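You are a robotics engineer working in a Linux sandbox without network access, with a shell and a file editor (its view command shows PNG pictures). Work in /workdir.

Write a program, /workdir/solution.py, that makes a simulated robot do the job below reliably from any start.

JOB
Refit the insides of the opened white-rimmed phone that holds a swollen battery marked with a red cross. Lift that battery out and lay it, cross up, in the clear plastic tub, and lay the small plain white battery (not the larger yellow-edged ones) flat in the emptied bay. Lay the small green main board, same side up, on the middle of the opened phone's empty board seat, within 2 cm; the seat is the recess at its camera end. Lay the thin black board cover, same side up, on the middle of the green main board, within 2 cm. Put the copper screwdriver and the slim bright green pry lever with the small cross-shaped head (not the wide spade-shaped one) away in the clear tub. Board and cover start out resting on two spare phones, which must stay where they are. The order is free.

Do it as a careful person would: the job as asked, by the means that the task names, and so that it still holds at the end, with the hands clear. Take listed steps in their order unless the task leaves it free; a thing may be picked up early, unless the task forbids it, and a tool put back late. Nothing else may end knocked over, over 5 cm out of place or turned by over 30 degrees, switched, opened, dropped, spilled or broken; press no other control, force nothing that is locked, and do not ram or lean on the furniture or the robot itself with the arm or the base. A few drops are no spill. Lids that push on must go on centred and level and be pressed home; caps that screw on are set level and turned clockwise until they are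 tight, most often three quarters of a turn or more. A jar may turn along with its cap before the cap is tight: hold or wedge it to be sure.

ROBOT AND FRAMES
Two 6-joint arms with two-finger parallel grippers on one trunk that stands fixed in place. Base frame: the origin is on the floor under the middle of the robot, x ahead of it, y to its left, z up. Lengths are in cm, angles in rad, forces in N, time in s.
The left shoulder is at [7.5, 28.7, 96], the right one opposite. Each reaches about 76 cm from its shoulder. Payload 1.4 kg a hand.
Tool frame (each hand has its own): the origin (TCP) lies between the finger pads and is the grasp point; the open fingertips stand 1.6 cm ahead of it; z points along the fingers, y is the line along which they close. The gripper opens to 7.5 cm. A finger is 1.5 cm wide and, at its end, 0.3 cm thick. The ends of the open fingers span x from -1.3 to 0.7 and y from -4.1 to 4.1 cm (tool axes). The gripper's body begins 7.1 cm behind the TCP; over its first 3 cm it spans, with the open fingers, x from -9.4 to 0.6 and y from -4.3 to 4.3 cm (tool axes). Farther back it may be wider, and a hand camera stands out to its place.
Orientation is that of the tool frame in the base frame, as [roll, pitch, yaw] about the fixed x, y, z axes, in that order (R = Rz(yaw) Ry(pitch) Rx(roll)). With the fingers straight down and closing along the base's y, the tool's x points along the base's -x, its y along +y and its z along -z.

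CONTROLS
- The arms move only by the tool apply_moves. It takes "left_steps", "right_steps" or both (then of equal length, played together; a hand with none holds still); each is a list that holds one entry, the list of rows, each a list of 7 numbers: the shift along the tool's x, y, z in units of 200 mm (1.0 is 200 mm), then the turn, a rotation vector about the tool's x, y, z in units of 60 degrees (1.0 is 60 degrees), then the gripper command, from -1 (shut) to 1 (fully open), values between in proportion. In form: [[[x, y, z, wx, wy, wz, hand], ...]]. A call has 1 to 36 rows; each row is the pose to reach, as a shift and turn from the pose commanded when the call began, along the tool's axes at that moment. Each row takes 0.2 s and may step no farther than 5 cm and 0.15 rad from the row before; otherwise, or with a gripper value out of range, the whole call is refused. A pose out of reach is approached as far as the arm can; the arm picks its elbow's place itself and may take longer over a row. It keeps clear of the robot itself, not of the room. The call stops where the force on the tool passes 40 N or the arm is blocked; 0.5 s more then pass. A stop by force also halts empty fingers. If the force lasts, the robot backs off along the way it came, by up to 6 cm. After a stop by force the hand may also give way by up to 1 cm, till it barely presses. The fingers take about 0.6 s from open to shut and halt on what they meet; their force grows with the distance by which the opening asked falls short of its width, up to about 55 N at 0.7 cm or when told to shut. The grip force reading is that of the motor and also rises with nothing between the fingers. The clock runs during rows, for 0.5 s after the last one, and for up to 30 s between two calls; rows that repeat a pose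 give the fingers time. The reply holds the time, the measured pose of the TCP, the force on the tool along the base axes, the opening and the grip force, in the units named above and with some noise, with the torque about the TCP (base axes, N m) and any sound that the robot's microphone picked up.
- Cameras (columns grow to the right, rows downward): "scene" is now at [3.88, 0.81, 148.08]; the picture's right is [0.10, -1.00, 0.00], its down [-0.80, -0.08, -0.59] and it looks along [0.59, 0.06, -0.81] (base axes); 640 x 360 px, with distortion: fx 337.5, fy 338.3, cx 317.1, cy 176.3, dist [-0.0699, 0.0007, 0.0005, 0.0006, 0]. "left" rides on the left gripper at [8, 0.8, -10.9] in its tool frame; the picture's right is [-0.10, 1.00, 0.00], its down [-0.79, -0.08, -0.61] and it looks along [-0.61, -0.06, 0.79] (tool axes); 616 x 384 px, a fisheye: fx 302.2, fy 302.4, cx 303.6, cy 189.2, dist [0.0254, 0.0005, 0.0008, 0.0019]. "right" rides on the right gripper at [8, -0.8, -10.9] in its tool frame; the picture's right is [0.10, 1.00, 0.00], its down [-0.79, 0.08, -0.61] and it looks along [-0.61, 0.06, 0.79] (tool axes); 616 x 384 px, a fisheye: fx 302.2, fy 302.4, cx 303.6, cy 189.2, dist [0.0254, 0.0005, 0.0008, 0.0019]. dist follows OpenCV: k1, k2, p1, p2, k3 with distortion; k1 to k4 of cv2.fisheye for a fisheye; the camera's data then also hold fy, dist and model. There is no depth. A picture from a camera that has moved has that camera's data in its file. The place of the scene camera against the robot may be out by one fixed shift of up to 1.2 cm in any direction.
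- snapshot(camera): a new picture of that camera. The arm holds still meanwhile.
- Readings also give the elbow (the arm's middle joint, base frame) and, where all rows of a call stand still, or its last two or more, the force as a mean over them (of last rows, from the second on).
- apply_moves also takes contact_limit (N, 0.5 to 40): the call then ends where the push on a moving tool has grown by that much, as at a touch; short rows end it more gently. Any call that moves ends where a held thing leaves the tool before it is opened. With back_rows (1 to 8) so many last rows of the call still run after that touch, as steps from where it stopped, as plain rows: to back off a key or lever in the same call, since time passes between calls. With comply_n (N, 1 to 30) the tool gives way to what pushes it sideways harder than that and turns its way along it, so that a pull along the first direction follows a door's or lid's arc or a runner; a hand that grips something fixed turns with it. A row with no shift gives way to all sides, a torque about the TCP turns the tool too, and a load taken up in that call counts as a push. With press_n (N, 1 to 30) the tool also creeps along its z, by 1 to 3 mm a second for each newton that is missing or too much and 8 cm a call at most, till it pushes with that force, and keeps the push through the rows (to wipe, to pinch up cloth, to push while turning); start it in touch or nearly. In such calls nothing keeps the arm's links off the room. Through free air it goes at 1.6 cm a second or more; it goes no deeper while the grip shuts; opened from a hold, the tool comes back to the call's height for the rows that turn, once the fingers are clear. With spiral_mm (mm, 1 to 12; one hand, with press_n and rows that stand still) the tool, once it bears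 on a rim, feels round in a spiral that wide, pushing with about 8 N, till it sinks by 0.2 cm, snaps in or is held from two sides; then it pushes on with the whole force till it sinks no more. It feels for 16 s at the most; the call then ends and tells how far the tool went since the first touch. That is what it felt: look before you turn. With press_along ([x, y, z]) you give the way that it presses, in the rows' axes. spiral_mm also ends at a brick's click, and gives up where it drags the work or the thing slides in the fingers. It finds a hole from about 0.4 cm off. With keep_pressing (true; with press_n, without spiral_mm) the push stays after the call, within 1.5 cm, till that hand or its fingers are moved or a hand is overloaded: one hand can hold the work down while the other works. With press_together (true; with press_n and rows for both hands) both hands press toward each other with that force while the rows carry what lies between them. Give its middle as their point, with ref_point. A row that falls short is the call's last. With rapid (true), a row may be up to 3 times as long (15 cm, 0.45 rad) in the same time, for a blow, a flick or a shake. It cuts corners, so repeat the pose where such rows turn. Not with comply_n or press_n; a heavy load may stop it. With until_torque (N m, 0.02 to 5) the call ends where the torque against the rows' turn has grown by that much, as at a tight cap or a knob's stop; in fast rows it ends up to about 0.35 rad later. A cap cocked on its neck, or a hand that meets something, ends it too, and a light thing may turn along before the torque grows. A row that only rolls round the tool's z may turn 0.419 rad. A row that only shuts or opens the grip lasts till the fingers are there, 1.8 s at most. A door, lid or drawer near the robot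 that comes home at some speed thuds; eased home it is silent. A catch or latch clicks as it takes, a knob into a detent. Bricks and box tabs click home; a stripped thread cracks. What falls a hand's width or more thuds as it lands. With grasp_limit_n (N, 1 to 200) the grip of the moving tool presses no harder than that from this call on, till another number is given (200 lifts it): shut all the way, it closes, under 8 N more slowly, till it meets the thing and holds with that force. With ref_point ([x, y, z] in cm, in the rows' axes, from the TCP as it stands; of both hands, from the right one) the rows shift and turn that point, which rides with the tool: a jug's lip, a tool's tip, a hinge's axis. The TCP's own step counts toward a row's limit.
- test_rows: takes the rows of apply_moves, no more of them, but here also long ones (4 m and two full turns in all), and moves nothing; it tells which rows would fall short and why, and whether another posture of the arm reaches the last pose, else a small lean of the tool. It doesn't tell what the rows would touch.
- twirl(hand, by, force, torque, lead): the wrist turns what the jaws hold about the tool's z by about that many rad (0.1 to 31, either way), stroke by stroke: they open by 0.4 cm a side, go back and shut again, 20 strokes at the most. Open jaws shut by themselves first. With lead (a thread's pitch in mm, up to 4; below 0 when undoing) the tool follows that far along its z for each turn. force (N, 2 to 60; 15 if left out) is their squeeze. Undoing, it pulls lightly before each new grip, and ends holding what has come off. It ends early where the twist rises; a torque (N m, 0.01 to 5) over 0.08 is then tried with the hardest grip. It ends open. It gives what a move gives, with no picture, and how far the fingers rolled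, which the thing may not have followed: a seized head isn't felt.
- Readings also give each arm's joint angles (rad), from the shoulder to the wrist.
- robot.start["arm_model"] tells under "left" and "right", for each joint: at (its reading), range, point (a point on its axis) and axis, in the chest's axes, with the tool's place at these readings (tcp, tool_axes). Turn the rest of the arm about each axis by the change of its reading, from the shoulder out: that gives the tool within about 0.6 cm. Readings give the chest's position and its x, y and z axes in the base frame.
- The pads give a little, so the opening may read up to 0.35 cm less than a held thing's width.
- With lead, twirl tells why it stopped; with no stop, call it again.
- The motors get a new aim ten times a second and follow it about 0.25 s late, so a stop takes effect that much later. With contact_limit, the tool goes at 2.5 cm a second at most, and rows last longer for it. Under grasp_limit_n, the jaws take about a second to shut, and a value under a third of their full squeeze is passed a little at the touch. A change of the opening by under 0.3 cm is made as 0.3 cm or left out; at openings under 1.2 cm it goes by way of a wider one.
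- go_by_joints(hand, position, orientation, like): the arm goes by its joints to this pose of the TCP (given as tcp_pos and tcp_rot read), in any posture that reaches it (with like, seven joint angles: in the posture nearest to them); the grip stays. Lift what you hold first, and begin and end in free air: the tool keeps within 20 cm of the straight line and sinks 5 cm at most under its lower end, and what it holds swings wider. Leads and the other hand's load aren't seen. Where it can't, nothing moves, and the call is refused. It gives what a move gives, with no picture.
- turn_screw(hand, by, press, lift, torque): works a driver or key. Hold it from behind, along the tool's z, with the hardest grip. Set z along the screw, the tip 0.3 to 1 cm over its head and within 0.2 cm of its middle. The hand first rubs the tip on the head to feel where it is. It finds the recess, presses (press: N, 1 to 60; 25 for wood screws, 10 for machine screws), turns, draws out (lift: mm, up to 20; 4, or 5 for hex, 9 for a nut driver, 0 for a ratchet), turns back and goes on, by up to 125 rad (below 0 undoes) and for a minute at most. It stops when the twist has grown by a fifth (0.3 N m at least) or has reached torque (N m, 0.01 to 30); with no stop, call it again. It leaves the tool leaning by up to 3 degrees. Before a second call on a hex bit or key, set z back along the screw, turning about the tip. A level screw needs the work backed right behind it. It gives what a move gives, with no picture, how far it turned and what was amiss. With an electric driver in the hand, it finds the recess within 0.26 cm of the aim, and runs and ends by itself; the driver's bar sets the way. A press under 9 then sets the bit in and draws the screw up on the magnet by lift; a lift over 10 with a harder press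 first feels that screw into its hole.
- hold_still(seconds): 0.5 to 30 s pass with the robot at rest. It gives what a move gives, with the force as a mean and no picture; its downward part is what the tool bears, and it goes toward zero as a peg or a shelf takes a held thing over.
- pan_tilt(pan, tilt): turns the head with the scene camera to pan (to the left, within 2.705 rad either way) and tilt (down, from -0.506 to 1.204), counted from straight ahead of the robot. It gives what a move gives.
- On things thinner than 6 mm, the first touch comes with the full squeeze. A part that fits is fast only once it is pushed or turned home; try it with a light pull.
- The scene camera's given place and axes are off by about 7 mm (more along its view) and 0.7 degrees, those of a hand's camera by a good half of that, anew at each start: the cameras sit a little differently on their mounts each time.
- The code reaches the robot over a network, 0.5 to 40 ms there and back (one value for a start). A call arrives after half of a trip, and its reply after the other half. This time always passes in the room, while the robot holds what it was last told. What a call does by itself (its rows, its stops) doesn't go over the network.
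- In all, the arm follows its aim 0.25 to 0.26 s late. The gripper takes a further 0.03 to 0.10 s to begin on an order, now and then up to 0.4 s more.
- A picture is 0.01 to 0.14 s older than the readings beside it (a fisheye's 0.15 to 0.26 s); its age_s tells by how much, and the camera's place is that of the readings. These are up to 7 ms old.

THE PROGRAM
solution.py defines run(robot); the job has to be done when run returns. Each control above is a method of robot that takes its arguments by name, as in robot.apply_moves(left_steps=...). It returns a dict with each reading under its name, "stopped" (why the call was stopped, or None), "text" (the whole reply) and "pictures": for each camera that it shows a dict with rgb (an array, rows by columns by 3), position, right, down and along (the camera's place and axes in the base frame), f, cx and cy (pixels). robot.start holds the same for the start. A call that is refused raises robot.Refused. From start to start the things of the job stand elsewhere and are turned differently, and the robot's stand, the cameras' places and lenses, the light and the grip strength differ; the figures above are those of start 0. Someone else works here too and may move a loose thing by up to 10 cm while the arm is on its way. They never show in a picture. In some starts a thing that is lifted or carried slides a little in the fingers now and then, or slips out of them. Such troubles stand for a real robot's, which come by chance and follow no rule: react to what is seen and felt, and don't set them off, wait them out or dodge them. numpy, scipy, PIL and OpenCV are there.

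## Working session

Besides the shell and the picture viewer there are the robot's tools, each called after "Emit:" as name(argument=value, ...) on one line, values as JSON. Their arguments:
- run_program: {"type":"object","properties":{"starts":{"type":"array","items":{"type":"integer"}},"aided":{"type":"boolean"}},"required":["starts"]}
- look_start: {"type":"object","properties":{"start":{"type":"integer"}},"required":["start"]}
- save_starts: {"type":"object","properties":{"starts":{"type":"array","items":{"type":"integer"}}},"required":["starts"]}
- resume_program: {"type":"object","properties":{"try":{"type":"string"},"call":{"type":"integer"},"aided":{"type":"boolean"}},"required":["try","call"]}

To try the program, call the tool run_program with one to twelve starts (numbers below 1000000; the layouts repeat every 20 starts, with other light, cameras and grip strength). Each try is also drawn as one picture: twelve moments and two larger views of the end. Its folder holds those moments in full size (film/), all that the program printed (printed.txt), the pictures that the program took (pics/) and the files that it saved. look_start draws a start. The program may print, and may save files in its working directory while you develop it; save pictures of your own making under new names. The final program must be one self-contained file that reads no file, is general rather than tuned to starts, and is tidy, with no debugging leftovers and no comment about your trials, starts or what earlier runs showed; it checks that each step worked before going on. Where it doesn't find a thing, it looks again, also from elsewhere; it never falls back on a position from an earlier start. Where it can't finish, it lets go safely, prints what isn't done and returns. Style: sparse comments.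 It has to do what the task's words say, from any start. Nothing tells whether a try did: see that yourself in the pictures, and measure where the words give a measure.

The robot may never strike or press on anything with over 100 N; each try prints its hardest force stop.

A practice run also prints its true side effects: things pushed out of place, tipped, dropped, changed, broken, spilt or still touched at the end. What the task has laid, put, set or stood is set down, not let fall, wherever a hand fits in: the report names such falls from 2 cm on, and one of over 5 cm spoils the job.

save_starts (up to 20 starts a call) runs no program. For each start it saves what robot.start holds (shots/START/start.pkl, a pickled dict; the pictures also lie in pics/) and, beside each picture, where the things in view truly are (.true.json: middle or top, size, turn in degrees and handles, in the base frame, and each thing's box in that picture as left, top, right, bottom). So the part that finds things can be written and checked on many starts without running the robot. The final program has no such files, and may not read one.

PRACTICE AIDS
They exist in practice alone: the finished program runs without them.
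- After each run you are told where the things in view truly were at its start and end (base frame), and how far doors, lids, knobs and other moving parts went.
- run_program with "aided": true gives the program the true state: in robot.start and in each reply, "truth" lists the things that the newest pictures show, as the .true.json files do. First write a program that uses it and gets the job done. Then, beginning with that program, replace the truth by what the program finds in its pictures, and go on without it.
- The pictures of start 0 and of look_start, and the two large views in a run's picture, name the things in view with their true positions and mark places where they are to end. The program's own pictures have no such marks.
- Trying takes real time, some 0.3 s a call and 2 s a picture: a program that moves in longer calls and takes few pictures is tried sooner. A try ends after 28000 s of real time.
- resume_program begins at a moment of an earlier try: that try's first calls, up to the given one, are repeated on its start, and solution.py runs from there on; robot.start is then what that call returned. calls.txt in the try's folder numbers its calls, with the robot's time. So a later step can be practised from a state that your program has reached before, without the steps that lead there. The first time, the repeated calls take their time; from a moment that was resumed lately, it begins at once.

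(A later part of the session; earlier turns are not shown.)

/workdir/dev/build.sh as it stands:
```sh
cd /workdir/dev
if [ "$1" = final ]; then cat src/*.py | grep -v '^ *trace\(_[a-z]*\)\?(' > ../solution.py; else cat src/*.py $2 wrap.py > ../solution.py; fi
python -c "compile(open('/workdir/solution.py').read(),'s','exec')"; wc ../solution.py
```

```bash
cd /workdir/dev; cat src/50_bench.py src/40_arm.py
```

```text
# ---------------------------------------------------------------- what lies where

class Bench:
    """Keeps track of the things on the table, in the frame of the first scene picture."""

    START_HEIGHT = {"tub": 0, "white battery": 0, "main board": 1, "board cover": 1, "pry lever": 0}
    # The score from which a sighting in a hand picture is believed.
    SURE = {"phone": 0.45, "tub": 0.55, "swollen battery": 0.5, "white battery": 0.52,
            "main board": 0.45, "board cover": 0.48, "screwdriver": 0.4, "pry lever": 0.35}

    def __init__(self, robot):
        self.robot = robot
        self.arms = [Arm(robot, side) for side in SIDE]
        self.poses, self.carriers, self.seen_in, self.spares = {}, {}, {}, []
        self.cloth = self.area = None
        self.dropped = set()

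    def solids(self):
        return ([SHAPES[name].solid(pose, 0.6) for name, pose in self.poses.items()]
                + [SHAPES["spare phone"].solid(pose, 0.8) for pose in self.spares])

    def ground(self, place):
        """Roughly the height at which something would lie at this place."""
        stands = [(self.poses["phone"], "phone", 0.4)] + [(spare, "spare phone", 1.0) for spare in self.spares]
        tops = [top for pose, name, top in stands if depth_inside(place, pose, SHAPES[name].size) > 0]
        return TABLE + (1.4 if self.over("tub", place) > TUB_FLARE else max(tops, default=0.1))

    def over(self, name, points):
        return depth_inside(points, self.poses[name], SHAPES[name].size)

    def resting(self, name, pose):
        return lying(*pose.p[:2], self.ground(pose.p) if name in PLATES + TOOLS else TABLE, pose.yaw)

    def by_tub(self, name):
        return name in self.dropped and self.over("tub", self.poses[name].p) > -9

    def on_rim(self, name, pose):
        """Whether a thing has fallen so that it rests on the tub's rim."""
        rim = (pose.inverse() @ self.poses["tub"])(SHAPES["tub"].points)
        return name in self.dropped and (abs(rim) < SHAPES[name].size * (0.5, 0.5, 0) + (0.3, 0.5, 0.8)).all(1).any()

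    def scene(self):
        for arm in self.arms:
            arm.park()
        view = View(self.robot.snapshot(camera="scene")["pictures"]["scene"])
        if self.cloth:
            view.pose = view.given @ self.cloth.view.given.inverse() @ self.cloth.view.pose
        return view

    def locate(self, arm, view):
        """The view without the gripper, at the camera's true pose."""
        view = view.without(gripper_solids(view.gap), 4, arm.mount)
        camera = arm.chain.forward(view.q)[0] @ arm.mount
        doubt = arm.drift.advance(view.q, camera)
        guess = arm.drift.apply(view.q, camera)
        self.cloth.locate(view, self.solids(), guess, doubt)
        arm.drift.learn(camera, view)
        trace_view(self, arm, view, guess)
        return view

    def look(self, arm):
        return self.locate(arm, arm.picture())

    def travel(self, arm, goal, height=TABLE + 7, pace=4.0, detour=(0, 0, 0)):
        """Takes a hand to the goal, crossing the table with the fingertips at this height or above."""
        for other in self.arms:
            if other is not arm or arm.adrift:
                other.park()
        way = []
        if norm(miss(arm.pose, goal) * (1, 1, 0, 6, 6, 6)) > 2:
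            way = [arm.eased(pose.shifted(UP * max(height - pose(TIP)[2], 0))) for pose in (arm.pose, goal)]
            if norm(detour) > 1:
                halfway = arm.true_pose(np.mean([arm.joints_for(pose) for pose in way], axis=0))
                way.insert(1, arm.eased(halfway.shifted((way[0](TIP) + way[1](TIP)) / 2 + detour - halfway(TIP))))
        arm.go(*way, arm.eased(goal), pace=pace, rest=2)

    def survey(self):
        """Finds the things, and the true places of the cameras."""
        for pan, tilt in ((-0.1, 1.05), (0.3, 0.9), (-0.5, 0.9)):
            self.robot.pan_tilt(pan=pan, tilt=tilt)
            scene = self.scene()
            phone = search(scene, SHAPES["loaded phone"], (20, -40), (75, 40), TABLE)[0]
            if phone.score > 0.4:
                break
        else:
            raise Failed("the opened phone is not in sight")
        middle = phone.pose.p
        self.area = np.maximum(middle[:2] - (16, 48), (18, -65)), np.minimum(middle[:2] + (21, 40), (78, 65))
        self.poses.update({"phone": phone.pose, "swollen battery": phone.pose @ BAY})
        beside = scene.without(self.solids(), 1)
        for name, height in self.START_HEIGHT.items():
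            self.poses[name] = search(beside, SHAPES[name], *self.area, TABLE + height)[0].pose
        for name in ("main board", "board cover"):
            place = self.poses[name].p[:2]
            self.spares.append(search(scene, SHAPES["spare phone"], place - 5, place + 5, TABLE)[0].pose)
        self.cloth = Cloth(scene.without(self.solids(), 2), middle)
        views = self.calibrate([shot for arm in self.arms for shot in self.tour(arm)])
        # The screwdriver is too slim for the head's camera.
        self.poses["screwdriver"] = self.leads("screwdriver", views[-3:])[0].pose

    def tour(self, arm):
        """Pictures of the phone and of what lies on this arm's side of it."""
        sign, middle = SIDE[arm.side], self.poses["phone"].p
        for offset, yaw, opening in (((-2, 15 * sign, 13), 0.0, FULL_GAP), ((-4, 11 * sign, 9), -0.5 * sign, 2.5),
                                     ((-1, 0, 6.5), 0.0, FULL_GAP)):
            arm.opening = opening
            with suppress(Failed):
                self.travel(arm, pointing(middle + offset, yaw, 0))
            yield arm, arm.picture()

    def calibrate(self, shots):
        for arm in self.arms:
            arm.mount = fit_mount([view for owner, view in shots if owner is arm], arm.mount)
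        views = [view for view in (self.locate(*shot) for shot in shots) if view.alike]
        self.cloth.level(views, self.solids())
        # The phone's known size tells the true height of the cameras.
        ratios, weights = [1.0], [0.012 ** -2]
        for view in views:
            phone, height = self.near(view, "phone", self.poses["phone"], Sighting.LEVEL), view.pose.p[2] - TABLE
            if phone.score > self.SURE["phone"] and phone.seen > 0.6:
                ratios.append((view.pose.p[2] - phone.pose.p[2]) / height)
                weights.append((0.003 * (norm(view.pose.p - phone.pose.p) / 18) ** 3 / phone.seen ** 2) ** -2)
        trace("scale", (np.array(ratios) - 1) * 100, 100 * np.array(weights) ** -0.5)
        self.cloth.rescale(np.average(ratios, weights=weights), self.poses["phone"].p)
        for arm in self.arms:
            arm.drift = Drift(arm.chain)
        return [self.locate(*shot) for shot in shots]

    def near(self, view, name, start, leeway=None, reach=1.5, turn=0.12):
        """The best sighting of a thing round a start pose, in the plane of that pose."""
        shape, merit = SHAPES[name], partial(self.merit, name)
        leeway = leeway or (Sighting.LEVEL if name in PLATES else Sighting.FLAT)
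        reach, turn = np.full(2, reach), min(turn, shape.period / 2)
        found = search(view, shape, -reach, reach, 0, (-turn, turn), leeway, start)
        as_before = Frame(self.poses[name].p, start.R) if name in PLATES else start
        best = max(*found, Sighting(view, shape, as_before, leeway), key=merit)
        best = max(best, Sighting(view, shape, best.pose, leeway), key=merit)
        if name in PLATES and leeway == Sighting.LEVEL:
            tilted = Sighting(view, shape, Sighting(view, shape, best.pose, Sighting.LOOSE).pose, Sighting.LOOSE)
            if tilted.pose.tilt > 0.04 and merit(tilted) > max(1.2 * merit(best), self.SURE[name]):
                return tilted
        return best

    def nearby(self, view, name):
        """Sightings of a thing where it was last seen."""
        last, fallen_tool = self.poses[name], name in self.dropped and name in TOOLS
        if fallen_tool or last.tilt > 0.1 or self.on_rim(name, last):
            yield self.near(view, name, last, None if fallen_tool else Sighting.LOOSE)
        if not fallen_tool:
            yield self.near(view, name, self.resting(name, last))

    def elsewhere(self, view, name):
        """Sightings of a thing that may have been moved, or have fallen against the tub's rim."""
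        start = self.resting(name, self.poses[name])
        yield self.near(view, name, start, reach=11, turn=np.pi)
        if self.by_tub(name) and name in TOOLS:
            yield self.near(view, name, lying(*start.p[:2], TABLE + 3.5), reach=11, turn=np.pi)
        elif self.by_tub(name):
            rim = self.poses["tub"](np.insert(TUB_RIM, 2, SHAPES["tub"].size[2], axis=1))
            for (a, b), tilt in product(zip(rim, rim[1:]), np.linspace(-1.2, 1.2, 17)):
                reach = np.array([4, norm(b - a) / 2 + 3])
                plane = lying(*(a + b) / 2, np.arctan2(a[0] - b[0], b[1] - a[1])) @ Frame(R=rotation((0, tilt, 0)))
                if norm(plane.p - start.p) < reach[1] + 6 and plane.inverse()(view.pose.p)[2] > 3:
                    yield from search(view, SHAPES[name], -reach, reach, 0, None, Sighting.LOOSE, plane)

    def merit(self, name, sighting):
        """The score, less if the thing would float."""
        pose = sighting.pose
        if any(arm.load for arm in self.arms) or name not in PLATES:
            return sighting.score
        if self.on_rim(name, pose):
            return 0.95 * sighting.score
        return sighting.score * ramp(abs(pose.p[2] - self.ground(pose.p)) - 3 * pose.tilt, 2.9, 0.4)

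    def note(self, name, pose):
        for rider, carrier in self.carriers.items():
            if carrier == name:
                self.poses[rider] = pose @ self.poses[name].inverse() @ self.poses[rider]
        self.poses[name] = pose

    def spot(self, view, name, trust=1.0, tracking=False):
        """Finds a thing in a hand picture, also if it has been moved, and notes its pose."""
        sure, merit = self.SURE[name], partial(self.merit, name)
        if self.by_tub(name) and not tracking:
            with suppress(Lost):
                self.spot(view, "tub", trust=0.7)
        found = max(self.nearby(view, name), key=merit)
        trace_sighting(self, name, found, "near")
        if merit(found) < (0.6 if tracking else 1.3) * sure:
            whole = [s for s in self.elsewhere(view, name) if s.seen > 0.75 or name not in PLATES + TOOLS]
            moved = max(whole, key=merit, default=found)
            trace_sighting(self, name, moved, "wide")
            if merit(moved) > max(sure, 1.1 * merit(found)):
                found = moved
        # Close to the hand, reflections and shade may spoil the colours.
        if max(merit(found), 0.5 * found.outline * tracking) < trust * sure:
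            raise Lost(name)
        self.note(name, found.pose)
        self.seen_in[name] = view
        return found.pose

    def leads(self, name, views):
        """Where a thing might be, likeliest first."""
        found = [sighting for view in views for sighting in search(view, SHAPES[name], *self.area, TABLE + 0.3)]
        work = self.poses["phone"].p
        found.sort(key=lambda sighting: 0.005 * norm(sighting.pose.p - work) - self.merit(name, sighting))
        return [a for i, a in enumerate(found) if all(norm(a.pose.p - b.pose.p) > 4 for b in found[:i])]

    def inspect(self, place, yaw=0.0, height=9.0):
        """A picture of a place from above, by the nearer hand."""
        arm = min(self.arms, key=lambda arm: norm(place[:2] - arm.chain.points[0, :2]) + 6 * arm.parked)
        arm.opening = FULL_GAP
        self.travel(arm, pointing((*place[:2], TABLE + height), -yaw * SIDE[arm.side], 0))
        return self.look(arm)

    def triangulate(self, name):
        """Finds the height and slope of a tool, which one picture does not tell."""
        frame, planes = self.resting(name, self.poses[name]), []
        for step, yaw in (((-4, 0, 0), 0.0), ((0, 7, 0), 0.0), ((0, -7, 0), 0.0), (0, 1.4)):
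            with suppress(Failed):
                view = self.inspect(frame.p + step, yaw, height=7)
                eye, seen = frame.inverse()(view.pose.p), frame.inverse() @ self.spot(view, name)
                normal = np.cross(seen.p - eye, seen.R[:, 0])
                planes.append(np.r_[normal, normal @ eye] / norm(normal))
        if len(planes) > 1:
            # A weak pull toward lying flat settles what the pictures leave open.
            planes = np.array(planes + [(0, 0, 0.04, 0)])
            (y, dy), (z, dz) = np.linalg.pinv(planes[:, 1:3]) @ np.c_[planes[:, 3], -planes[:, 0]]
            pose = frame @ Frame((0, y, z), rotation((0, -np.arctan(dz), dy)))
            trace("   planes", planes[:, 1:3] @ (y, z) - planes[:, 3], y, z, dy, dz)
            self.note(name, self.near(self.seen_in[name], name, pose, reach=2.5).pose)

    def find(self, name):
        """Looks for a lost thing: where it was, where the head sees its like, then all over the table."""
        def stations():
            for step in [(0, 0, 0)] + [(0, 8, 0), (0, -8, 0)] * (name in self.dropped):
                yield known, step, 0.0
            for lead in self.leads(name, [self.scene()])[:3]:
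                yield lead.pose, 0, 0.0
            yield known, 0, 0.9
            for place in plane_grid(self.area[0] + 9, self.area[1] - 4, 16.0, TABLE).reshape(-1, 3):
                yield Frame(place), 0, 0.0

        known = self.poses[name]
        for guess, step, yaw in stations():
            with suppress(Failed):
                view = self.inspect(guess.p + step, yaw)
                self.poses[name] = guess
                self.spot(view, name)
                if name in self.dropped and name in TOOLS:
                    self.triangulate(name)
                return
            self.poses[name] = known
        raise Failed(f"the {name} is nowhere to be seen")


# ---------------------------------------------------------------- the arms

def twists(axes, arms):
    return np.vstack([np.cross(axes, arms).T, axes.T])


class Chain:
    """The kinematics of one arm."""

    ELBOW, WRIST, STRAIGHT = 2, 3, 0.3

    def __init__(self, model, chest):
        self.used = norm(np.array(model["axis"])) > 0.5
        self.home, limits, points, axes = (np.array(model[k])[self.used] for k in ("at", "range", "point", "axis"))
        self.low, self.high = limits.T
        self.points, self.axes = chest(points), axes / norm(axes)[:, None] @ chest.R.T
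        self.tool = chest @ Frame(model["tcp"], squared(model["tool_axes"]))

    def forward(self, q):
        """The tool's pose, the joints' axes and a point on each."""
        R, p, axes, points = np.eye(3), np.zeros(3), [], []
        for axis, point, angle in zip(self.axes, self.points, q - self.home):
            axes.append(R @ axis)
            points.append(R @ point + p)
            R = R @ rotation(axis * angle)
            p = points[-1] - R @ point
        return Frame(p, R) @ self.tool, np.array(axes), np.array(points)

    def solve(self, pose, q=None):
        q = self.home if q is None else q
        scale = np.array([1, 1, 1, 20, 20, 20])
        for _ in range(20):
            tool, axes, points = self.forward(q)
            error = tool.step_to(pose) * scale
            if norm(error) < 0.004:
                return q
            J = twists(axes, tool.p - points) * scale[:, None]
            step = np.linalg.solve(J.T @ J + 0.1 * norm(error) * np.eye(6), J.T @ error)
            q = np.clip(q + step * min(1, 0.6 / abs(step).max()), self.low - 0.1, self.high + 0.1)
            q[self.ELBOW] = max(q[self.ELBOW], self.STRAIGHT)
        return None

    def room(self, q):
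        """How far these joint angles are from the arm's limits."""
        if q is None:
            return -1.0
        # The straighter the elbow, the sooner the wrist stops bending.
        wrist = self.high[self.WRIST] - q[self.WRIST] - 0.11 / q[self.ELBOW]
        return min((q - self.low).min(), (self.high - q).min(), 0.3 * (q[self.ELBOW] - self.STRAIGHT), wrist)


class Drift:
    """A Kalman filter for the step from where the motors put a hand camera to where it truly is."""

    JOINTS = [0.025] * 6
    TABLE_MAP = [0.8, 0.8, 0.5, 0.005, 0.005, 0.015]
    WANDER = np.array([0.25, 0.25, 0.25, 0.008, 0.008, 0.008])
    PLAY = np.array([0.06, 0.06, 0.06, 0.002, 0.002, 0.002])

    def __init__(self, chain):
        self.chain, self.q = chain, chain.home
        self.state = np.zeros(18)
        self.doubt = np.diag(np.r_[self.JOINTS, self.TABLE_MAP, self.WANDER] ** 2)

    def terms(self, q, camera):
        _, axes, points = self.chain.forward(q)
        H = np.c_[twists(axes, camera.p - points), np.eye(6, 3), twists(np.eye(3), camera.p - UP * TABLE), np.eye(6)]
        return H, np.r_[np.ones(12), np.full(6, np.exp(-norm(q - self.q)))]

    def apply(self, q, camera):
        H, keep = self.terms(q, camera)
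        return camera.nudged(H @ (keep * self.state))

    def advance(self, q, camera):
        """Moves on to these joint angles and gives the covariance of the camera's pose."""
        H, keep = self.terms(q, camera)
        self.q, self.state, self.doubt = q, keep * self.state, self.doubt * np.outer(keep, keep)
        self.doubt[12:, 12:] += np.diag((1 - keep[-1] ** 2) * self.WANDER ** 2 + self.PLAY ** 2)
        return H @ self.doubt @ H.T

    def learn(self, camera, view):
        H, _ = self.terms(self.q, camera)
        surprise = camera.step_to(view.pose) - H @ self.state
        self.doubt[12:, 12:] += view.jolt
        self.state += self.doubt @ H.T @ np.linalg.solve(H @ self.doubt @ H.T, surprise)
        self.doubt = np.linalg.inv(np.linalg.inv(self.doubt) + H.T @ view.certainty @ H)


class Arm:
    """One arm. Its methods take and give true poses of the tool."""

    # How far friction lets each joint trail its command.
    SLACK = np.array([3, 10, 2.5, 2, 4.5, 4.5]) * 1e-3

    def __init__(self, robot, side):
        self.robot, self.side = robot, side
        start = robot.start
        self.chain = Chain(start["arm_model"][side], Frame(start["chest position"], squared(start["chest axes"])))
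        self.drift = Drift(self.chain)
        self.note(start)
        self.command, self.opening, self.load = self.q, FULL_GAP, None
        # After a stop the commanded pose is unknown (adrift) until the arm is parked.
        self.parked, self.adrift = False, True
        self.mount = self.reading.inverse() @ View(start["pictures"][side]).given

    def note(self, reply):
        turn = Rotation.from_euler("xyz", reply[self.side + "_tcp_rot"]).as_matrix()
        self.reading = Frame(reply[self.side + "_tcp_pos"], turn)
        self.gap = reply[self.side + "_finger_gap"]
        angles = np.array(reply[self.side + "_joint angles"])[self.chain.used]
        q = self.chain.solve(self.reading, angles)
        self.q = angles if q is None else q

    def true_pose(self, q):
        return self.drift.apply(q, self.chain.forward(q)[0] @ self.mount) @ self.mount.inverse()

    @property
    def pose(self):
        return self.true_pose(self.q)

    def joints_for(self, pose, q=None):
        """The joint readings at which the tool truly has this pose, or None."""
        if q is None:
            q = self.chain.solve(pose.shifted(0.08 * (self.chain.points[0] - pose.p)))
        for _ in range(3):
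            if q is not None:
                q = self.chain.solve(pose.nudged(self.true_pose(q).step_to(self.chain.forward(q)[0])), q)
        return q

    def reaches(self, pose, room):
        return self.chain.room(self.joints_for(pose)) > room

    def eased(self, pose):
        """The pose, leaning outward about the fingertips or drawn in as far as the reach demands."""
        tip = pose(TIP)
        outward = (tip - self.chain.points[0]) * (1, 1, 0)
        outward /= norm(outward)
        for k in range(30):
            if self.reaches(pose, 0.05):
                return pose
            if k < 20 and -pose.R[2, 2] > np.cos(0.85):
                R = rotation(0.04 * np.cross(outward, UP)) @ pose.R
                pose = Frame(tip - R @ TIP, R)
            else:
                pose = pose.shifted(-outward)
        raise Failed(f"the {self.side} arm cannot reach {tip.round()}")

    def spaced(self, commands):
        """The commands, with more between those that lie too far apart for one row."""
        for a, b in zip([self.command] + commands, commands):
            step = self.chain.forward(a)[0].step_to(self.chain.forward(b)[0])
            yield from np.linspace(a, b, int(max(norm(step[:3]) / 4.8, norm(step[3:]) / 0.145)) + 2)[1:]

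    def send(self, commands, **options):
        commands = list(self.spaced(commands))
        for first in range(0, len(commands), 36):
            part, origin = commands[first:first + 36], self.chain.forward(self.command)[0].inverse()
            steps = [origin @ self.chain.forward(q)[0] for q in part]
            grip = 2 * self.opening / FULL_GAP - 1
            rows = [np.r_[step.p / 20, rotvec(step.R) * 3 / np.pi, grip].tolist() for step in steps]
            reply = self.robot.apply_moves(**{self.side + "_steps": [rows]}, **options)
            self.note(reply)
            self.command, self.parked = part[-1], False
            if reply["stopped"] or "out of reach" in reply["text"] or abs(self.q - self.command).max() > 0.2:
                self.command, self.adrift = self.q, True
                if "left the tool" in reply["text"]:
                    self.load = None
                raise Failed(f"the {self.side} arm stopped short: {reply['stopped']}")

    def path_to(self, poses, pace):
        """Joint angles row by row, with the tool on the straight way from pose to pose."""
        path = [self.q]
        for pose in poses:
            start, goal = path[-1], self.joints_for(pose)
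            if self.chain.room(goal) < 0.02:
                raise Failed(f"the {self.side} arm cannot reach {pose.p.round()}")
            a, b = (self.chain.forward(q)[0].p for q in (start, goal))
            rows = int(max(1.5 * norm(b - a) / pace, norm(goal - start) / 0.085)) + 1
            for t in np.arange(1, rows + 1) / rows:
                t = 0.5 * t + 0.5 * t * t * (3 - 2 * t)
                q = start + t * (goal - start)
                tool = self.chain.forward(q)[0]
                for share in (1, 0.5, 0):
                    straight = self.chain.solve(tool.shifted((a + t * (b - a) - tool.p) * (share, share, 1)), q)
                    if self.chain.room(straight) > 0.02:
                        q = straight
                        break
                path.append(q)
        return path[1:]

    def trailing(self, lag, step):
        return np.clip(lag - 3 * step, -self.SLACK, self.SLACK)

    def go(self, *poses, pace=4.0, rest=0):
        """Runs through these poses, leading each joint by what friction holds it back."""
        q, lag, commands = self.q, self.q - self.command, []
        for goal in self.path_to(poses, pace):
            q, lag = goal, self.trailing(lag, goal - q)
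            commands.append(q - lag)
        self.send(commands + commands[-1:] * rest)

    def is_at(self, pose, within):
        return (abs(miss(self.pose, pose)) < within).all()

    def settle(self, pose, within):
        """Goes to a pose and corrects until each coordinate is within its tolerance."""
        if not self.is_at(pose, ROUGH):
            self.go(pose, pace=1.5, rest=3)
        goal, sag = self.path_to([pose], np.inf)[-1], 0.0
        for k in range(10):
            if self.is_at(pose, within):
                break
            if k > 1 and norm(miss(self.pose, pose)[:3]) > 1.2:
                raise Failed(f"something holds up the {self.side} hand")
            sag += (goal - self.q) / (k + 3)
            self.send([goal + sag - self.trailing(self.q + sag - self.command, goal - self.q)] * 4)

    def rise(self, height, pace=2.0, rest=0):
        self.go(self.eased(self.pose.shifted(UP * height)), pace=pace, rest=rest)

    def lower(self, goal, beyond, push=0.6):
        """Goes down over the goal until the hand stays behind its command by push."""
        for depth in np.arange(0.4, beyond + push + 0.6, 0.6):
            before = self.pose.p[2]
            self.go(goal.shifted(-UP * depth), pace=0.35, rest=2)
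            trace("    lower", depth, miss(self.pose, goal) * DEG)
            if before - self.pose.p[2] < 0.15 and self.pose.p[2] > goal.p[2] - depth + push:
                break

    def set_fingers(self, opening, rows=3, **options):
        self.opening = float(np.clip(opening, 0, FULL_GAP))
        self.send([self.command] * rows, **options)

    def grip(self, force):
        for _ in range(4):
            before = self.gap
            self.set_fingers(0, grasp_limit_n=force)
            if before - self.gap < 0.06:
                break

    def release(self, by):
        self.load = None
        for _ in range(4):
            self.set_fingers(self.gap + by)
            if self.gap > self.opening - 0.22:
                break
            # Fingers that spread against the walls of a recess would lift it along.
            trace("   WEDGED", self.gap, self.opening)
            self.set_fingers(self.gap)
            self.rise(0.35, pace=0.3)

    def park(self):
        if not self.parked:
            if self.pose(TIP)[2] < TABLE + 9:
                with suppress(Failed):
                    self.rise(TABLE + 10 - self.pose(TIP)[2], pace=4.0)
            sign = SIDE[self.side]
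            pose = pointing((22, 44 * sign, 100), 0.3 * sign, 0)
            turn = Rotation.from_matrix(pose.R).as_euler("xyz")
            self.note(self.robot.go_by_joints(hand=self.side, position=pose.p.tolist(), orientation=turn.tolist()))
            self.command, self.parked, self.adrift = self.chain.solve(pose), True, False

    def picture(self):
        view = View(self.robot.snapshot(camera=self.side)["pictures"][self.side])
        view.q, view.gap = self.q, self.gap
        return view
```

```bash
cd /workdir/dev; sh build.sh dev exp7.py; cat lg.sh; ls /workdir | head -30; df -h /workdir | tail -1
```

```text
 1783 10806 88067 ../solution.py
grep -v "${4:- view \|flat/slid\|lower}" /workdir/runs/$(echo $1 | sed 's/_/_start/')/out.txt | awk -F'[][]' -v a=$2 -v b=$3 '$2>=a && $2<=b' | sed 's/swollen battery/bat/g;s/screwdriver/scr/g;s/pry lever/lev/g;s/  */ /g;s/ score / /' | cut -c1-130
dev
pics
runs
shots
solution.py
start0
/dev/vda        252G  9.5G   72G  12% /
```

Emit:
run_program(starts=[6,16,18,9,3,12,14,19], aided=true)

```text
start 6: the program ran to its end; ended at 397 s after 259 calls; force stops 0; side effects: none; picture: runs/021_start6/film.png
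truly, at the start (base frame, cm): screwdriver middle [45.6, -10.0, 76.5], turned -92.0 degrees; parts tub middle [58.0, -16.0, 78.0], turned -90.0 degrees; pry lever middle [43.0, -14.0, 76.2], turned 0.0 degrees; swollen battery middle [49.3, -0.1, 76.8], turned -90.0 degrees; parts tub top [58.0, -16.0, 76.4], turned -90.0 degrees; spare battery middle [41.5, -28.7, 76.2], turned -135.0 degrees; battery bay top [49.1, -0.1, 76.4], turned -90.0 degrees; main board middle [61.1, 16.5, 77.1], turned 6.0 degrees; board cover seat top [55.4, 0.0, 76.5], turned -90.0 degrees; board cover middle [46.0, 14.0, 77.1], turned -90.0 degrees; swivel cap middle [39.7, -10.0, 77.0], turned to 0.0 degrees (shut 0.0, open 360.0); phone middle [46.0, 14.0, 76.5], turned 0.0 degrees; speaker module middle [44.7, 0.0, 76.6], turned -90.0 degrees; opened phone middle [51.0, 0.0, 76.4], turned -90.0 degrees; small phone frame middle [57.1, -16.2, 76.7], turned -2.0 degrees; small phone frame middle [58.6, -16.3, 77.4], turned 3.0 degrees
truly, at the end (base frame, cm): screwdriver middle [45.6, -10.0, 76.5], turned -92.0 degrees; parts tub middle [58.0, -16.0, 78.0], turned -90.0 degrees; pry lever middle [43.0, -14.0, 76.2], turned 0.0 degrees; swollen battery middle [58.0, -15.7, 78.1], turned 0.0 degrees; parts tub top [58.0, -16.0, 76.4], turned -90.0 degrees; spare battery middle [49.6, -0.1, 76.6], turned -90.0 degrees; battery bay top [49.1, 0.0, 76.4], turned -90.0 degrees; main board middle [54.6, -0.3, 76.7], turned 0.0 degrees; board cover seat top [55.4, 0.1, 76.5], turned -90.0 degrees; board cover middle [55.1, 0.0, 76.8], turned -89.0 degrees; swivel cap middle [39.7, -10.0, 77.0], turned to 0.0 degrees (shut 0.0, open 360.0)
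truly, parts that move: swivel cap turns from 0 (shut) to 360 (open) degrees: 0 at the start, 0 to 0 on the way, 0 at the end; tweezer leg turns from 0 (shut) to 3 (open) degrees: -0 at the start, -0 to -0 on the way, -0 at the end
swollen battery: staged drop at -1.6
white battery: staged drop at -7.6
main board: staged drop at -3.4
board cover: staged drop at -5.0
Not done: screwdriver, pry lever

start 16: the program ran to its end; ended at 401 s after 245 calls; force stops 0; side effects: none; picture: runs/021_start16/film.png
truly, at the start (base frame, cm): screwdriver middle [40.6, -10.0, 76.5], turned -92.0 degrees; parts tub middle [51.0, -19.1, 78.0], turned 1.0 degrees; pry lever middle [38.0, -14.0, 76.2], turned 0.0 degrees; swollen battery middle [44.3, -0.1, 76.8], turned -90.0 degrees; parts tub top [51.0, -19.1, 76.4], turned 1.0 degrees; spare battery middle [47.1, -34.8, 76.2], turned 32.0 degrees; battery bay top [44.1, -0.1, 76.4], turned -90.0 degrees; main board middle [54.5, 12.1, 77.1], turned 110.0 degrees; board cover seat top [50.4, 0.0, 76.5], turned -90.0 degrees; board cover middle [41.0, 14.0, 77.1], turned -90.0 degrees; swivel cap middle [34.7, -10.0, 77.0], turned to 0.0 degrees (shut 0.0, open 360.0); speaker module middle [39.7, 0.0, 76.6], turned -90.0 degrees; phone middle [41.0, 14.0, 76.5], turned 0.0 degrees; small phone frame middle [51.3, -18.5, 77.4], turned 94.0 degrees; small phone frame middle [51.2, -20.0, 76.7], turned 89.0 degrees; opened phone middle [46.0, 0.0, 76.4], turned -90.0 degrees
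truly, at the end (base frame, cm): screwdriver middle [40.7, -9.6, 76.5], turned -91.0 degrees; parts tub middle [51.1, -19.6, 78.0], turned 1.0 degrees; pry lever middle [38.0, -14.0, 76.2], turned 0.0 degrees; swollen battery middle [51.5, -19.3, 78.1], turned -91.0 degrees; parts tub top [51.1, -19.6, 76.4], turned 1.0 degrees; spare battery middle [44.3, 0.0, 76.6], turned -89.0 degrees; battery bay top [44.1, 0.1, 76.4], turned -89.0 degrees; main board middle [50.1, 0.4, 76.7], turned 90.0 degrees; board cover seat top [50.4, 0.3, 76.5], turned -89.0 degrees; board cover middle [50.6, 0.4, 76.9], turned -89.0 degrees; swivel cap middle [34.8, -9.3, 77.0], turned to -0.0 degrees (shut 0.0, open 360.0); small phone frame middle [51.4, -20.4, 76.7], turned 89.0 degrees; small phone frame middle [51.4, -18.6, 77.4], turned 94.0 degrees; phone middle [41.0, 14.0, 76.5], turned 0.0 degrees
truly, parts that move: swivel cap turns from 0 (shut) to 360 (open) degrees: 0 at the start, 0 to 0 on the way, -0 at the end; temperature dial turns from 0 (shut) to 120 (open) degrees: 0 at the start, 0 to 0 on the way, 0 at the end; warming plate switch turns from -12 (shut) to 12 (open) degrees: -12 at the start, -12 to -12 on the way, -12 at the end; tweezer leg turns from 0 (shut) to 3 (open) degrees: -0 at the start, -0 to -0 on the way, -0 at the end; power key slides from 0 (shut) to 1 (open) mm: -0 at the start, -0 to -0 on the way, -0 at the end
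swollen battery: staged drop at -1.4
white battery: the white battery is not where it was
white battery: staged drop at -6.5
main board: staged drop at -1.5
board cover: staged drop at -6.0
Not done: screwdriver, pry lever

start 18: the program ran to its end; ended at 400 s after 242 calls; force stops 0; side effects: none; picture: runs/021_start18/film.png
truly, at the start (base frame, cm): screwdriver middle [40.6, 0.0, 76.5], turned -92.0 degrees; parts tub middle [53.0, -6.0, 78.0], turned -90.0 degrees; pry lever middle [38.0, -4.0, 76.2], turned 0.0 degrees; swollen battery middle [44.4, 9.9, 76.8], turned -90.0 degrees; parts tub top [53.0, -6.0, 76.4], turned -90.0 degrees; spare battery middle [34.9, -17.1, 76.2], turned 98.0 degrees; battery bay top [44.1, 9.9, 76.4], turned -90.0 degrees; main board middle [56.1, 26.3, 77.1], turned 5.0 degrees; board cover seat top [50.4, 10.0, 76.5], turned -90.0 degrees; board cover middle [41.0, 24.0, 77.1], turned -90.0 degrees; swivel cap middle [34.7, 0.0, 77.0], turned to 0.0 degrees (shut 0.0, open 360.0); speaker module middle [39.7, 10.0, 76.6], turned -90.0 degrees; phone middle [41.0, 24.0, 76.5], turned 0.0 degrees; opened phone middle [46.0, 10.0, 76.4], turned -90.0 degrees; small phone frame middle [52.1, -6.2, 76.7], turned -2.0 degrees; small phone frame middle [53.6, -6.3, 77.4], turned 3.0 degrees
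truly, at the end (base frame, cm): screwdriver middle [40.6, 0.0, 76.5], turned -92.0 degrees; parts tub middle [53.3, -6.1, 78.0], turned -92.0 degrees; pry lever middle [38.0, -4.0, 76.2], turned 0.0 degrees; swollen battery middle [53.6, -5.8, 78.1], turned -2.0 degrees; parts tub top [53.3, -6.1, 76.4], turned -92.0 degrees; spare battery middle [44.5, 10.0, 76.6], turned -89.0 degrees; battery bay top [44.2, 10.0, 76.4], turned -89.0 degrees; board cover seat top [50.5, 10.2, 76.5], turned -89.0 degrees; board cover middle [50.5, 10.0, 76.8], turned -90.0 degrees; phone middle [41.0, 24.0, 76.5], turned 0.0 degrees; power key middle [44.1, 26.0, 76.5], slid to -0.0 (shut 0.0, open 0.1)
truly, parts that move: swivel cap turns from 0 (shut) to 360 (open) degrees: 0 at the start, 0 to 0 on the way, 0 at the end; tweezer leg turns from 0 (shut) to 3 (open) degrees: -0 at the start, -0 to -0 on the way, -0 at the end; power key slides from 0 (shut) to 1 (open) mm: -0 at the start, -0 to -0 on the way, -0 at the end
swollen battery: staged drop at -1.1
white battery: staged drop at -4.0
main board: staged drop at -4.7
board cover: staged drop at -3.0
Not done: screwdriver, pry lever

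start 9: the program ran to its end; ended at 415 s after 251 calls; force stops 0; side effects: none; picture: runs/021_start9/film.png
truly, at the start (base frame, cm): screwdriver middle [40.6, 0.0, 76.5], turned -92.0 degrees; parts tub middle [53.0, -6.0, 78.0], turned -90.0 degrees; pry lever middle [38.0, -4.0, 76.2], turned 0.0 degrees; swollen battery middle [44.4, 9.9, 76.8], turned -90.0 degrees; parts tub top [53.0, -6.0, 76.4], turned -90.0 degrees; spare battery middle [39.5, -18.9, 76.2], turned -129.0 degrees; battery bay top [44.1, 9.9, 76.4], turned -90.0 degrees; main board middle [55.1, 25.3, 77.1], turned 146.0 degrees; board cover seat top [50.4, 10.0, 76.5], turned -90.0 degrees; board cover middle [41.0, 24.0, 77.1], turned -90.0 degrees; speaker module middle [39.7, 10.0, 76.6], turned -90.0 degrees; phone middle [41.0, 24.0, 76.5], turned 0.0 degrees; swivel cap middle [34.7, 0.0, 77.0], turned to 0.0 degrees (shut 0.0, open 360.0); opened phone middle [46.0, 10.0, 76.4], turned -90.0 degrees; small phone middle [55.0, 23.0, 76.5], turned 0.0 degrees; small phone frame middle [52.1, -6.2, 76.7], turned -2.0 degrees
truly, at the end (base frame, cm): screwdriver middle [40.6, -0.5, 76.5], turned -100.0 degrees; parts tub middle [53.8, -6.9, 78.0], turned -90.0 degrees; pry lever middle [38.0, -4.2, 76.2], turned 0.0 degrees; swollen battery middle [54.6, -6.8, 78.1], turned -90.0 degrees; parts tub top [53.8, -6.9, 76.4], turned -90.0 degrees; spare battery middle [44.9, 10.0, 76.6], turned -91.0 degrees; battery bay top [44.7, 10.1, 76.4], turned -91.0 degrees; main board middle [50.8, 9.9, 76.7], turned 89.0 degrees; board cover seat top [51.0, 10.1, 76.5], turned -91.0 degrees; board cover middle [51.0, 9.7, 76.8], turned 88.0 degrees; phone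 middle [41.0, 24.0, 76.5], turned 0.0 degrees; power key middle [44.1, 26.0, 76.5], slid to -0.0 (shut 0.0, open 0.1); speaker module middle [40.3, 10.2, 76.6], turned -91.0 degrees
truly, parts that move: swivel cap turns from 0 (shut) to 360 (open) degrees: 0 at the start, 0 to 0 on the way, -0 at the end; tweezer leg turns from 0 (shut) to 3 (open) degrees: -0 at the start, -0 to -0 on the way, -0 at the end; power key slides from 0 (shut) to 1 (open) mm: -0 at the start, -0 to -0 on the way, -0 at the end
swollen battery: staged drop at -2.3
white battery: staged drop at -6.6
main board: staged drop at -4.5
board cover: staged drop at -4.2
Not done: screwdriver, pry lever

start 3: the program ran to its end; ended at 667 s after 371 calls; force stops 0; side effects: none; picture: runs/021_start3/film.png
truly, at the start (base frame, cm): screwdriver middle [45.6, -10.0, 76.5], turned -92.0 degrees; parts tub middle [58.0, -16.0, 78.0], turned -90.0 degrees; pry lever middle [43.0, -14.0, 76.2], turned 0.0 degrees; swollen battery middle [49.3, -0.1, 76.8], turned -90.0 degrees; parts tub top [58.0, -16.0, 76.4], turned -90.0 degrees; spare battery middle [44.4, -27.0, 76.2], turned 90.0 degrees; battery bay top [49.1, -0.1, 76.4], turned -90.0 degrees; main board middle [59.3, 15.8, 77.1], turned 165.0 degrees; board cover seat top [55.4, 0.0, 76.5], turned -90.0 degrees; board cover middle [46.0, 14.0, 77.1], turned -90.0 degrees; phone middle [46.0, 14.0, 76.5], turned 0.0 degrees; speaker module middle [44.7, 0.0, 76.6], turned -90.0 degrees; opened phone middle [51.0, 0.0, 76.4], turned -90.0 degrees; small phone frame middle [57.1, -16.2, 76.7], turned -2.0 degrees; small phone frame middle [58.6, -16.3, 77.4], turned 3.0 degrees; small phone middle [60.0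, 13.0, 76.5], turned 0.0 degrees
truly, at the end (base frame, cm): screwdriver middle [45.6, -10.0, 76.5], turned -92.0 degrees; parts tub middle [58.1, -16.0, 78.0], turned -90.0 degrees; pry lever middle [43.0, -14.0, 76.2], turned 0.0 degrees; swollen battery middle [59.1, -15.8, 78.1], turned -91.0 degrees; parts tub top [58.1, -16.0, 76.4], turned -90.0 degrees; spare battery middle [49.8, 1.0, 76.6], turned -87.0 degrees; battery bay top [49.3, 1.2, 76.4], turned -87.0 degrees; main board middle [55.6, 1.7, 76.7], turned -86.0 degrees; board cover seat top [55.6, 1.7, 76.5], turned -87.0 degrees; board cover middle [55.6, 1.8, 76.9], turned -87.0 degrees; swivel cap middle [39.7, -10.0, 77.0], turned to 0.0 degrees (shut 0.0, open 360.0); phone middle [46.0, 14.0, 76.5], turned 0.0 degrees
truly, parts that move: swivel cap turns from 0 (shut) to 360 (open) degrees: 0 at the start, 0 to 0 on the way, 0 at the end; temperature dial turns from 0 (shut) to 120 (open) degrees: 0 at the start, 0 to 0 on the way, 0 at the end; tweezer leg turns from 0 (shut) to 3 (open) degrees: -0 at the start, -0 to -0 on the way, -0 at the end; power key slides from 0 (shut) to 1 (open) mm: -0 at the start, -0 to -0 on the way, -0 at the end
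swollen battery: staged drop at -0.1
swollen battery: the fingers missed the swollen battery
swollen battery: the fingers missed the swollen battery
swollen battery: the fingers missed the swollen battery
white battery: staged drop at -4.7
main board: staged drop at -5.8
board cover: staged drop at -3.6
Not done: screwdriver, pry lever

start 12: the program ran to its end; ended at 437 s after 224 calls; force stops 0; side effects: none; picture: runs/021_start12/film.png
truly, at the start (base frame, cm): screwdriver middle [30.6, -5.0, 76.5], turned -92.0 degrees; parts tub middle [43.0, -11.0, 78.0], turned -90.0 degrees; pry lever middle [28.0, -9.0, 76.2], turned 0.0 degrees; swollen battery middle [34.4, 4.9, 76.8], turned -90.0 degrees; parts tub top [43.0, -11.0, 76.4], turned -90.0 degrees; spare battery middle [38.8, -25.7, 76.2], turned 84.0 degrees; battery bay top [34.1, 4.9, 76.4], turned -90.0 degrees; main board middle [45.9, 15.6, 77.1], turned 165.0 degrees; board cover seat top [40.4, 5.0, 76.5], turned -90.0 degrees; board cover middle [31.0, 19.0, 77.1], turned -90.0 degrees; speaker module middle [29.7, 5.0, 76.6], turned -90.0 degrees; swivel cap middle [24.7, -5.0, 77.0], turned to 0.0 degrees (shut 0.0, open 360.0); small phone frame middle [42.1, -11.2, 76.7], turned -2.0 degrees; small phone frame middle [43.6, -11.3, 77.4], turned 3.0 degrees; opened phone middle [36.0, 5.0, 76.4], turned -90.0 degrees; phone middle [31.0, 19.0, 76.5], turned 0.0 degrees
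truly, at the end (base frame, cm): screwdriver middle [30.6, -5.0, 76.5], turned -92.0 degrees; parts tub middle [43.0, -11.0, 78.0], turned -90.0 degrees; pry lever middle [28.0, -9.0, 76.2], turned 0.0 degrees; swollen battery middle [43.0, -10.8, 78.1], turned 0.0 degrees; parts tub top [43.0, -11.0, 76.4], turned -90.0 degrees; spare battery middle [26.3, -22.9, 76.2], turned 55.0 degrees; battery bay top [34.3, 5.1, 76.4], turned -90.0 degrees; board cover seat top [40.6, 5.2, 76.5], turned -90.0 degrees; board cover middle [40.6, 5.2, 76.6], turned -90.0 degrees; power key middle [34.1, 21.1, 76.5], slid to -0.0 (shut 0.0, open 0.1); phone middle [31.0, 19.0, 76.5], turned 0.0 degrees; screw dish middle [51.5, -37.5, 76.7], turned -90.0 degrees; small phone middle [45.0, 18.0, 76.5], turned 0.0 degrees; temperature dial middle [61.3, -47.8, 79.0], turned to 0.0 degrees (shut 0.0, open 120.0)
truly, parts that move: swivel cap turns from 0 (shut) to 360 (open) degrees: 0 at the start, 0 to 0 on the way, 0 at the end; temperature dial turns from 0 (shut) to 120 (open) degrees: 0 at the start, 0 to 0 on the way, 0 at the end; warming plate switch turns from -12 (shut) to 12 (open) degrees: -12 at the start, -12 to -12 on the way, -12 at the end; tweezer leg turns from 0 (shut) to 3 (open) degrees: -0 at the start, -0 to -0 on the way, -0 at the end; power key slides from 0 (shut) to 1 (open) mm: -0 at the start, -0 to -0 on the way, -0 at the end
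swollen battery: staged drop at -1.3
white battery: staged drop at -6.9
white battery: the white battery is not where it was
white battery: the right arm stopped short: None
white battery: the right arm stopped short: None
white battery: the right arm stopped short: None
main board: staged drop at -5.0
board cover: staged drop at -4.8
Not done: screwdriver, pry lever, white battery

start 14: the program ran to its end; ended at 405 s after 256 calls; force stops 0; side effects: none; picture: runs/021_start14/film.png
truly, at the start (base frame, cm): screwdriver middle [45.6, -20.0, 76.5], turned -92.0 degrees; parts tub middle [58.0, -26.0, 78.0], turned -90.0 degrees; pry lever middle [43.0, -24.0, 76.2], turned 0.0 degrees; swollen battery middle [49.3, -10.1, 76.8], turned -90.0 degrees; parts tub top [58.0, -26.0, 76.4], turned -90.0 degrees; spare battery middle [49.8, -41.6, 76.2], turned -168.0 degrees; battery bay top [49.1, -10.1, 76.4], turned -90.0 degrees; main board middle [60.0, -0.4, 77.1], turned 63.0 degrees; board cover seat top [55.4, -10.0, 76.5], turned -90.0 degrees; board cover middle [46.0, 4.0, 77.1], turned -90.0 degrees; phone middle [46.0, 4.0, 76.5], turned 0.0 degrees; speaker module middle [44.7, -10.0, 76.6], turned -90.0 degrees; opened phone middle [51.0, -10.0, 76.4], turned -90.0 degrees; small phone frame middle [57.1, -26.2, 76.7], turned -2.0 degrees; small phone frame middle [58.6, -26.3, 77.4], turned 3.0 degrees; small phone middle [60.0, 3.0, 76.5], turned 0.0 degrees
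truly, at the end (base frame, cm): screwdriver middle [45.7, -19.8, 76.5], turned -89.0 degrees; parts tub middle [58.0, -26.0, 78.0], turned -90.0 degrees; pry lever middle [43.0, -24.1, 76.2], turned 0.0 degrees; swollen battery middle [58.1, -26.1, 78.1], turned -90.0 degrees; parts tub top [58.0, -26.0, 76.4], turned -90.0 degrees; spare battery middle [49.7, -9.8, 76.6], turned -90.0 degrees; battery bay top [49.3, -10.1, 76.4], turned -90.0 degrees; main board middle [55.5, -9.9, 76.4], turned 91.0 degrees; board cover seat top [55.6, -10.0, 76.5], turned -90.0 degrees; board cover middle [55.4, -10.0, 76.7], turned -90.0 degrees; swivel cap middle [39.7, -19.6, 77.0], turned to 0.0 degrees (shut 0.0, open 360.0)
truly, parts that move: swivel cap turns from 0 (shut) to 360 (open) degrees: 0 at the start, 0 to 0 on the way, 0 at the end; power key slides from 0 (shut) to 1 (open) mm: -0 at the start, -0 to -0 on the way, -0 at the end
swollen battery: staged drop at -2.0
white battery: the white battery has moved
white battery: staged drop at -6.8
white battery: the fingers missed the white battery
main board: staged drop at -5.1
board cover: staged drop at -7.5
Not done: screwdriver, pry lever

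start 19: the program ran to its end; ended at 336 s after 217 calls; force stops 0; side effects: none; picture: runs/021_start19/film.png
truly, at the start (base frame, cm): screwdriver middle [30.6, -15.0, 76.5], turned -92.0 degrees; parts tub middle [43.0, -21.0, 78.0], turned -90.0 degrees; pry lever middle [28.0, -19.0, 76.2], turned 0.0 degrees; swollen battery middle [34.3, -5.1, 76.8], turned -90.0 degrees; parts tub top [43.0, -21.0, 76.4], turned -90.0 degrees; spare battery middle [26.3, -32.9, 76.2], turned -55.0 degrees; battery bay top [34.1, -5.1, 76.4], turned -90.0 degrees; main board middle [45.6, 4.5, 77.1], turned -35.0 degrees; board cover seat top [40.4, -5.0, 76.5], turned -90.0 degrees; board cover middle [31.0, 9.0, 77.1], turned -90.0 degrees; speaker module middle [29.7, -5.0, 76.6], turned -90.0 degrees; phone middle [31.0, 9.0, 76.5], turned 0.0 degrees; opened phone middle [36.0, -5.0, 76.4], turned -90.0 degrees; swivel cap middle [24.7, -15.0, 77.0], turned to 0.0 degrees (shut 0.0, open 360.0); small phone frame middle [42.1, -21.2, 76.7], turned -2.0 degrees; small phone frame middle [43.6, -21.3, 77.4], turned 3.0 degrees
truly, at the end (base frame, cm): screwdriver middle [30.6, -15.0, 76.5], turned -92.0 degrees; parts tub middle [43.0, -21.0, 78.0], turned -90.0 degrees; pry lever middle [28.0, -19.0, 76.2], turned 0.0 degrees; swollen battery middle [43.9, -20.7, 78.1], turned -4.0 degrees; parts tub top [43.0, -21.0, 76.4], turned -90.0 degrees; spare battery middle [34.3, -5.1, 76.6], turned -90.0 degrees; battery bay top [34.1, -5.0, 76.4], turned -90.0 degrees; main board middle [40.5, -4.9, 76.4], turned -90.0 degrees; board cover seat top [40.4, -4.9, 76.5], turned -90.0 degrees; board cover middle [40.5, -5.1, 76.8], turned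 -91.0 degrees; screw dish middle [51.5, -47.5, 76.7], turned -90.0 degrees; swivel cap middle [24.7, -15.0, 77.0], turned to 0.0 degrees (shut 0.0, open 360.0); small phone frame middle [42.3, -21.2, 76.7], turned -2.0 degrees; small phone frame middle [44.7, -21.2, 77.4], turned 0.0 degrees; power key middle [34.1, 11.1, 76.5], slid to -0.0 (shut 0.0, open 0.1); phone middle [31.0, 9.1, 76.5], turned 0.0 degrees
truly, parts that move: swivel cap turns from 0 (shut) to 360 (open) degrees: 0 at the start, 0 to 0 on the way, 0 at the end; tweezer leg turns from 0 (shut) to 3 (open) degrees: -0 at the start, -0 to -0 on the way, -0 at the end; power key slides from 0 (shut) to 1 (open) mm: -0 at the start, -0 to -0 on the way, -0 at the end
swollen battery: staged drop at 0.5
white battery: staged drop at -4.1
main board: staged drop at -8.7
board cover: staged drop at -7.9
Not done: screwdriver, pry lever
```

```bash
cd /workdir/dev; grep -n '=====\|TROUBLE\|FOUND\|END\|!!\|plan' /workdir/runs/021_start12/out.txt | cut -c1-220 | head -50
```

```text
14:[18] ===== swollen battery
15:[18]   plan swollen battery right 0.63 lean -0.0 width 5.8 tub [0.  0.  1.7] 0.0
32:[35] TROUBLE swollen battery staged drop at -1.3
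36:[39] FOUND swollen battery [10.19  7.18  2.01] 33.16 False true [-10.4  -7.2   2.7] [0.  5.4]
37:[39]   plan swollen battery right 5.75 lean -7.0 width 6.5 tub [0.  0.  1.7] 0.0
72:[67] END swollen battery True [-0.2  0.   2.1] [1.7 2.5]
73:[67] ===== white battery
74:[67]   plan white battery right 3.67 lean -0.0 width 5.8 None [ 30.43 -21.58  76.  ] 1.58
93:[86] TROUBLE white battery staged drop at -6.9
97:[90] FOUND white battery [ -0.36 -30.83  -0.19] 0.0 False true [ -0.7 -30.6   0.2] [0.  0.4]
98:[90]   plan white battery left 8.91 lean 42.0 width 5.8 None [37.43 27.42 76.  ] 1.58
104:[95] TROUBLE white battery the white battery is not where it was
120:[109] FOUND white battery [ -9.44 -28.16   0.03] 0.0 False true [ -9.7 -27.9   0.2] [0.  0.4]
121:[109]   plan white battery right 0.96 lean -7.0 width 5.8 phone [-1.87 -0.12  0.35] 0.0
124:[112] !! apply_moves None {'right hand out of reach, approached as far as the arm can': "row 1 (row 1: the arm would meet the robot's body; short by 0.4 cm and 0.0 rad)"}
125:[112] TROUBLE white battery the right arm stopped short: None
128:[117] FOUND white battery [ -9.41 -28.16  -0.03] 0.0 False true [ -9.7 -27.9   0.2] [0.  0.4]
129:[117]   plan white battery right 2.66 lean -7.0 width 5.8 phone [-1.87 -0.12  0.35] 0.0
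132:[120] !! apply_moves None {'right hand out of reach, approached as far as the arm can': "row 1 (row 1: the arm would meet the robot's body; short by 0.5 cm and 0.0 rad)"}
133:[120] TROUBLE white battery the right arm stopped short: None
136:[125] FOUND white battery [ -9.42 -28.16   0.01] 0.0 False true [ -9.7 -27.9   0.2] [0.  0.4]
137:[125]   plan white battery right 4.36 lean -7.0 width 5.8 phone [-1.87 -0.12  0.35] 0.0
140:[128] !! apply_moves None {'right hand out of reach, approached as far as the arm can': "row 1 (row 1: the arm would meet the robot's body; short by 0.5 cm and 0.0 rad)"}
141:[128] TROUBLE white battery the right arm stopped short: None
144:[133] FOUND white battery [ -9.42 -28.16  -0.  ] 0.0 False true [ -9.7 -27.9   0.2] [0.  0.4]
145:[133] END white battery False [ -9.7 -27.9   0.2] [0.  0.4]
146:[133] ===== main board
147:[133]   plan main board left 0.55 lean -0.0 width 5.0 phone [4.54 0.   0.32] 1.57
163:[151] TROUBLE main board staged drop at -5.0
166:[155] FOUND main board [6.65 4.7  0.71] 0.0 False true [6.6 4.7 0.9] [0.6 1.3]
168:[155]   plan main board left 0.44 lean -0.0 width 5.0 phone [4.54 0.   0.32] 1.57
203:[179] END main board True [4.5 0.  0.4] [0.3 0.5]
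204:[179] ===== board cover
205:[179]   plan board cover left 0.31 lean -0.0 width 6.9 phone [4.54 0.   0.52] 0.0
221:[195] TROUBLE board cover staged drop at -4.8
224:[199] FOUND board cover [1.87 3.87 0.7 ] 10.97 False true [1.9 3.9 0.8] [0.  1.5]
226:[199]   plan board cover left 0.58 lean -7.0 width 5.4 phone [4.54 0.   0.52] 0.0
260:[222] END board cover True [4.4 0.  0.6] [0.5 0.7]
```

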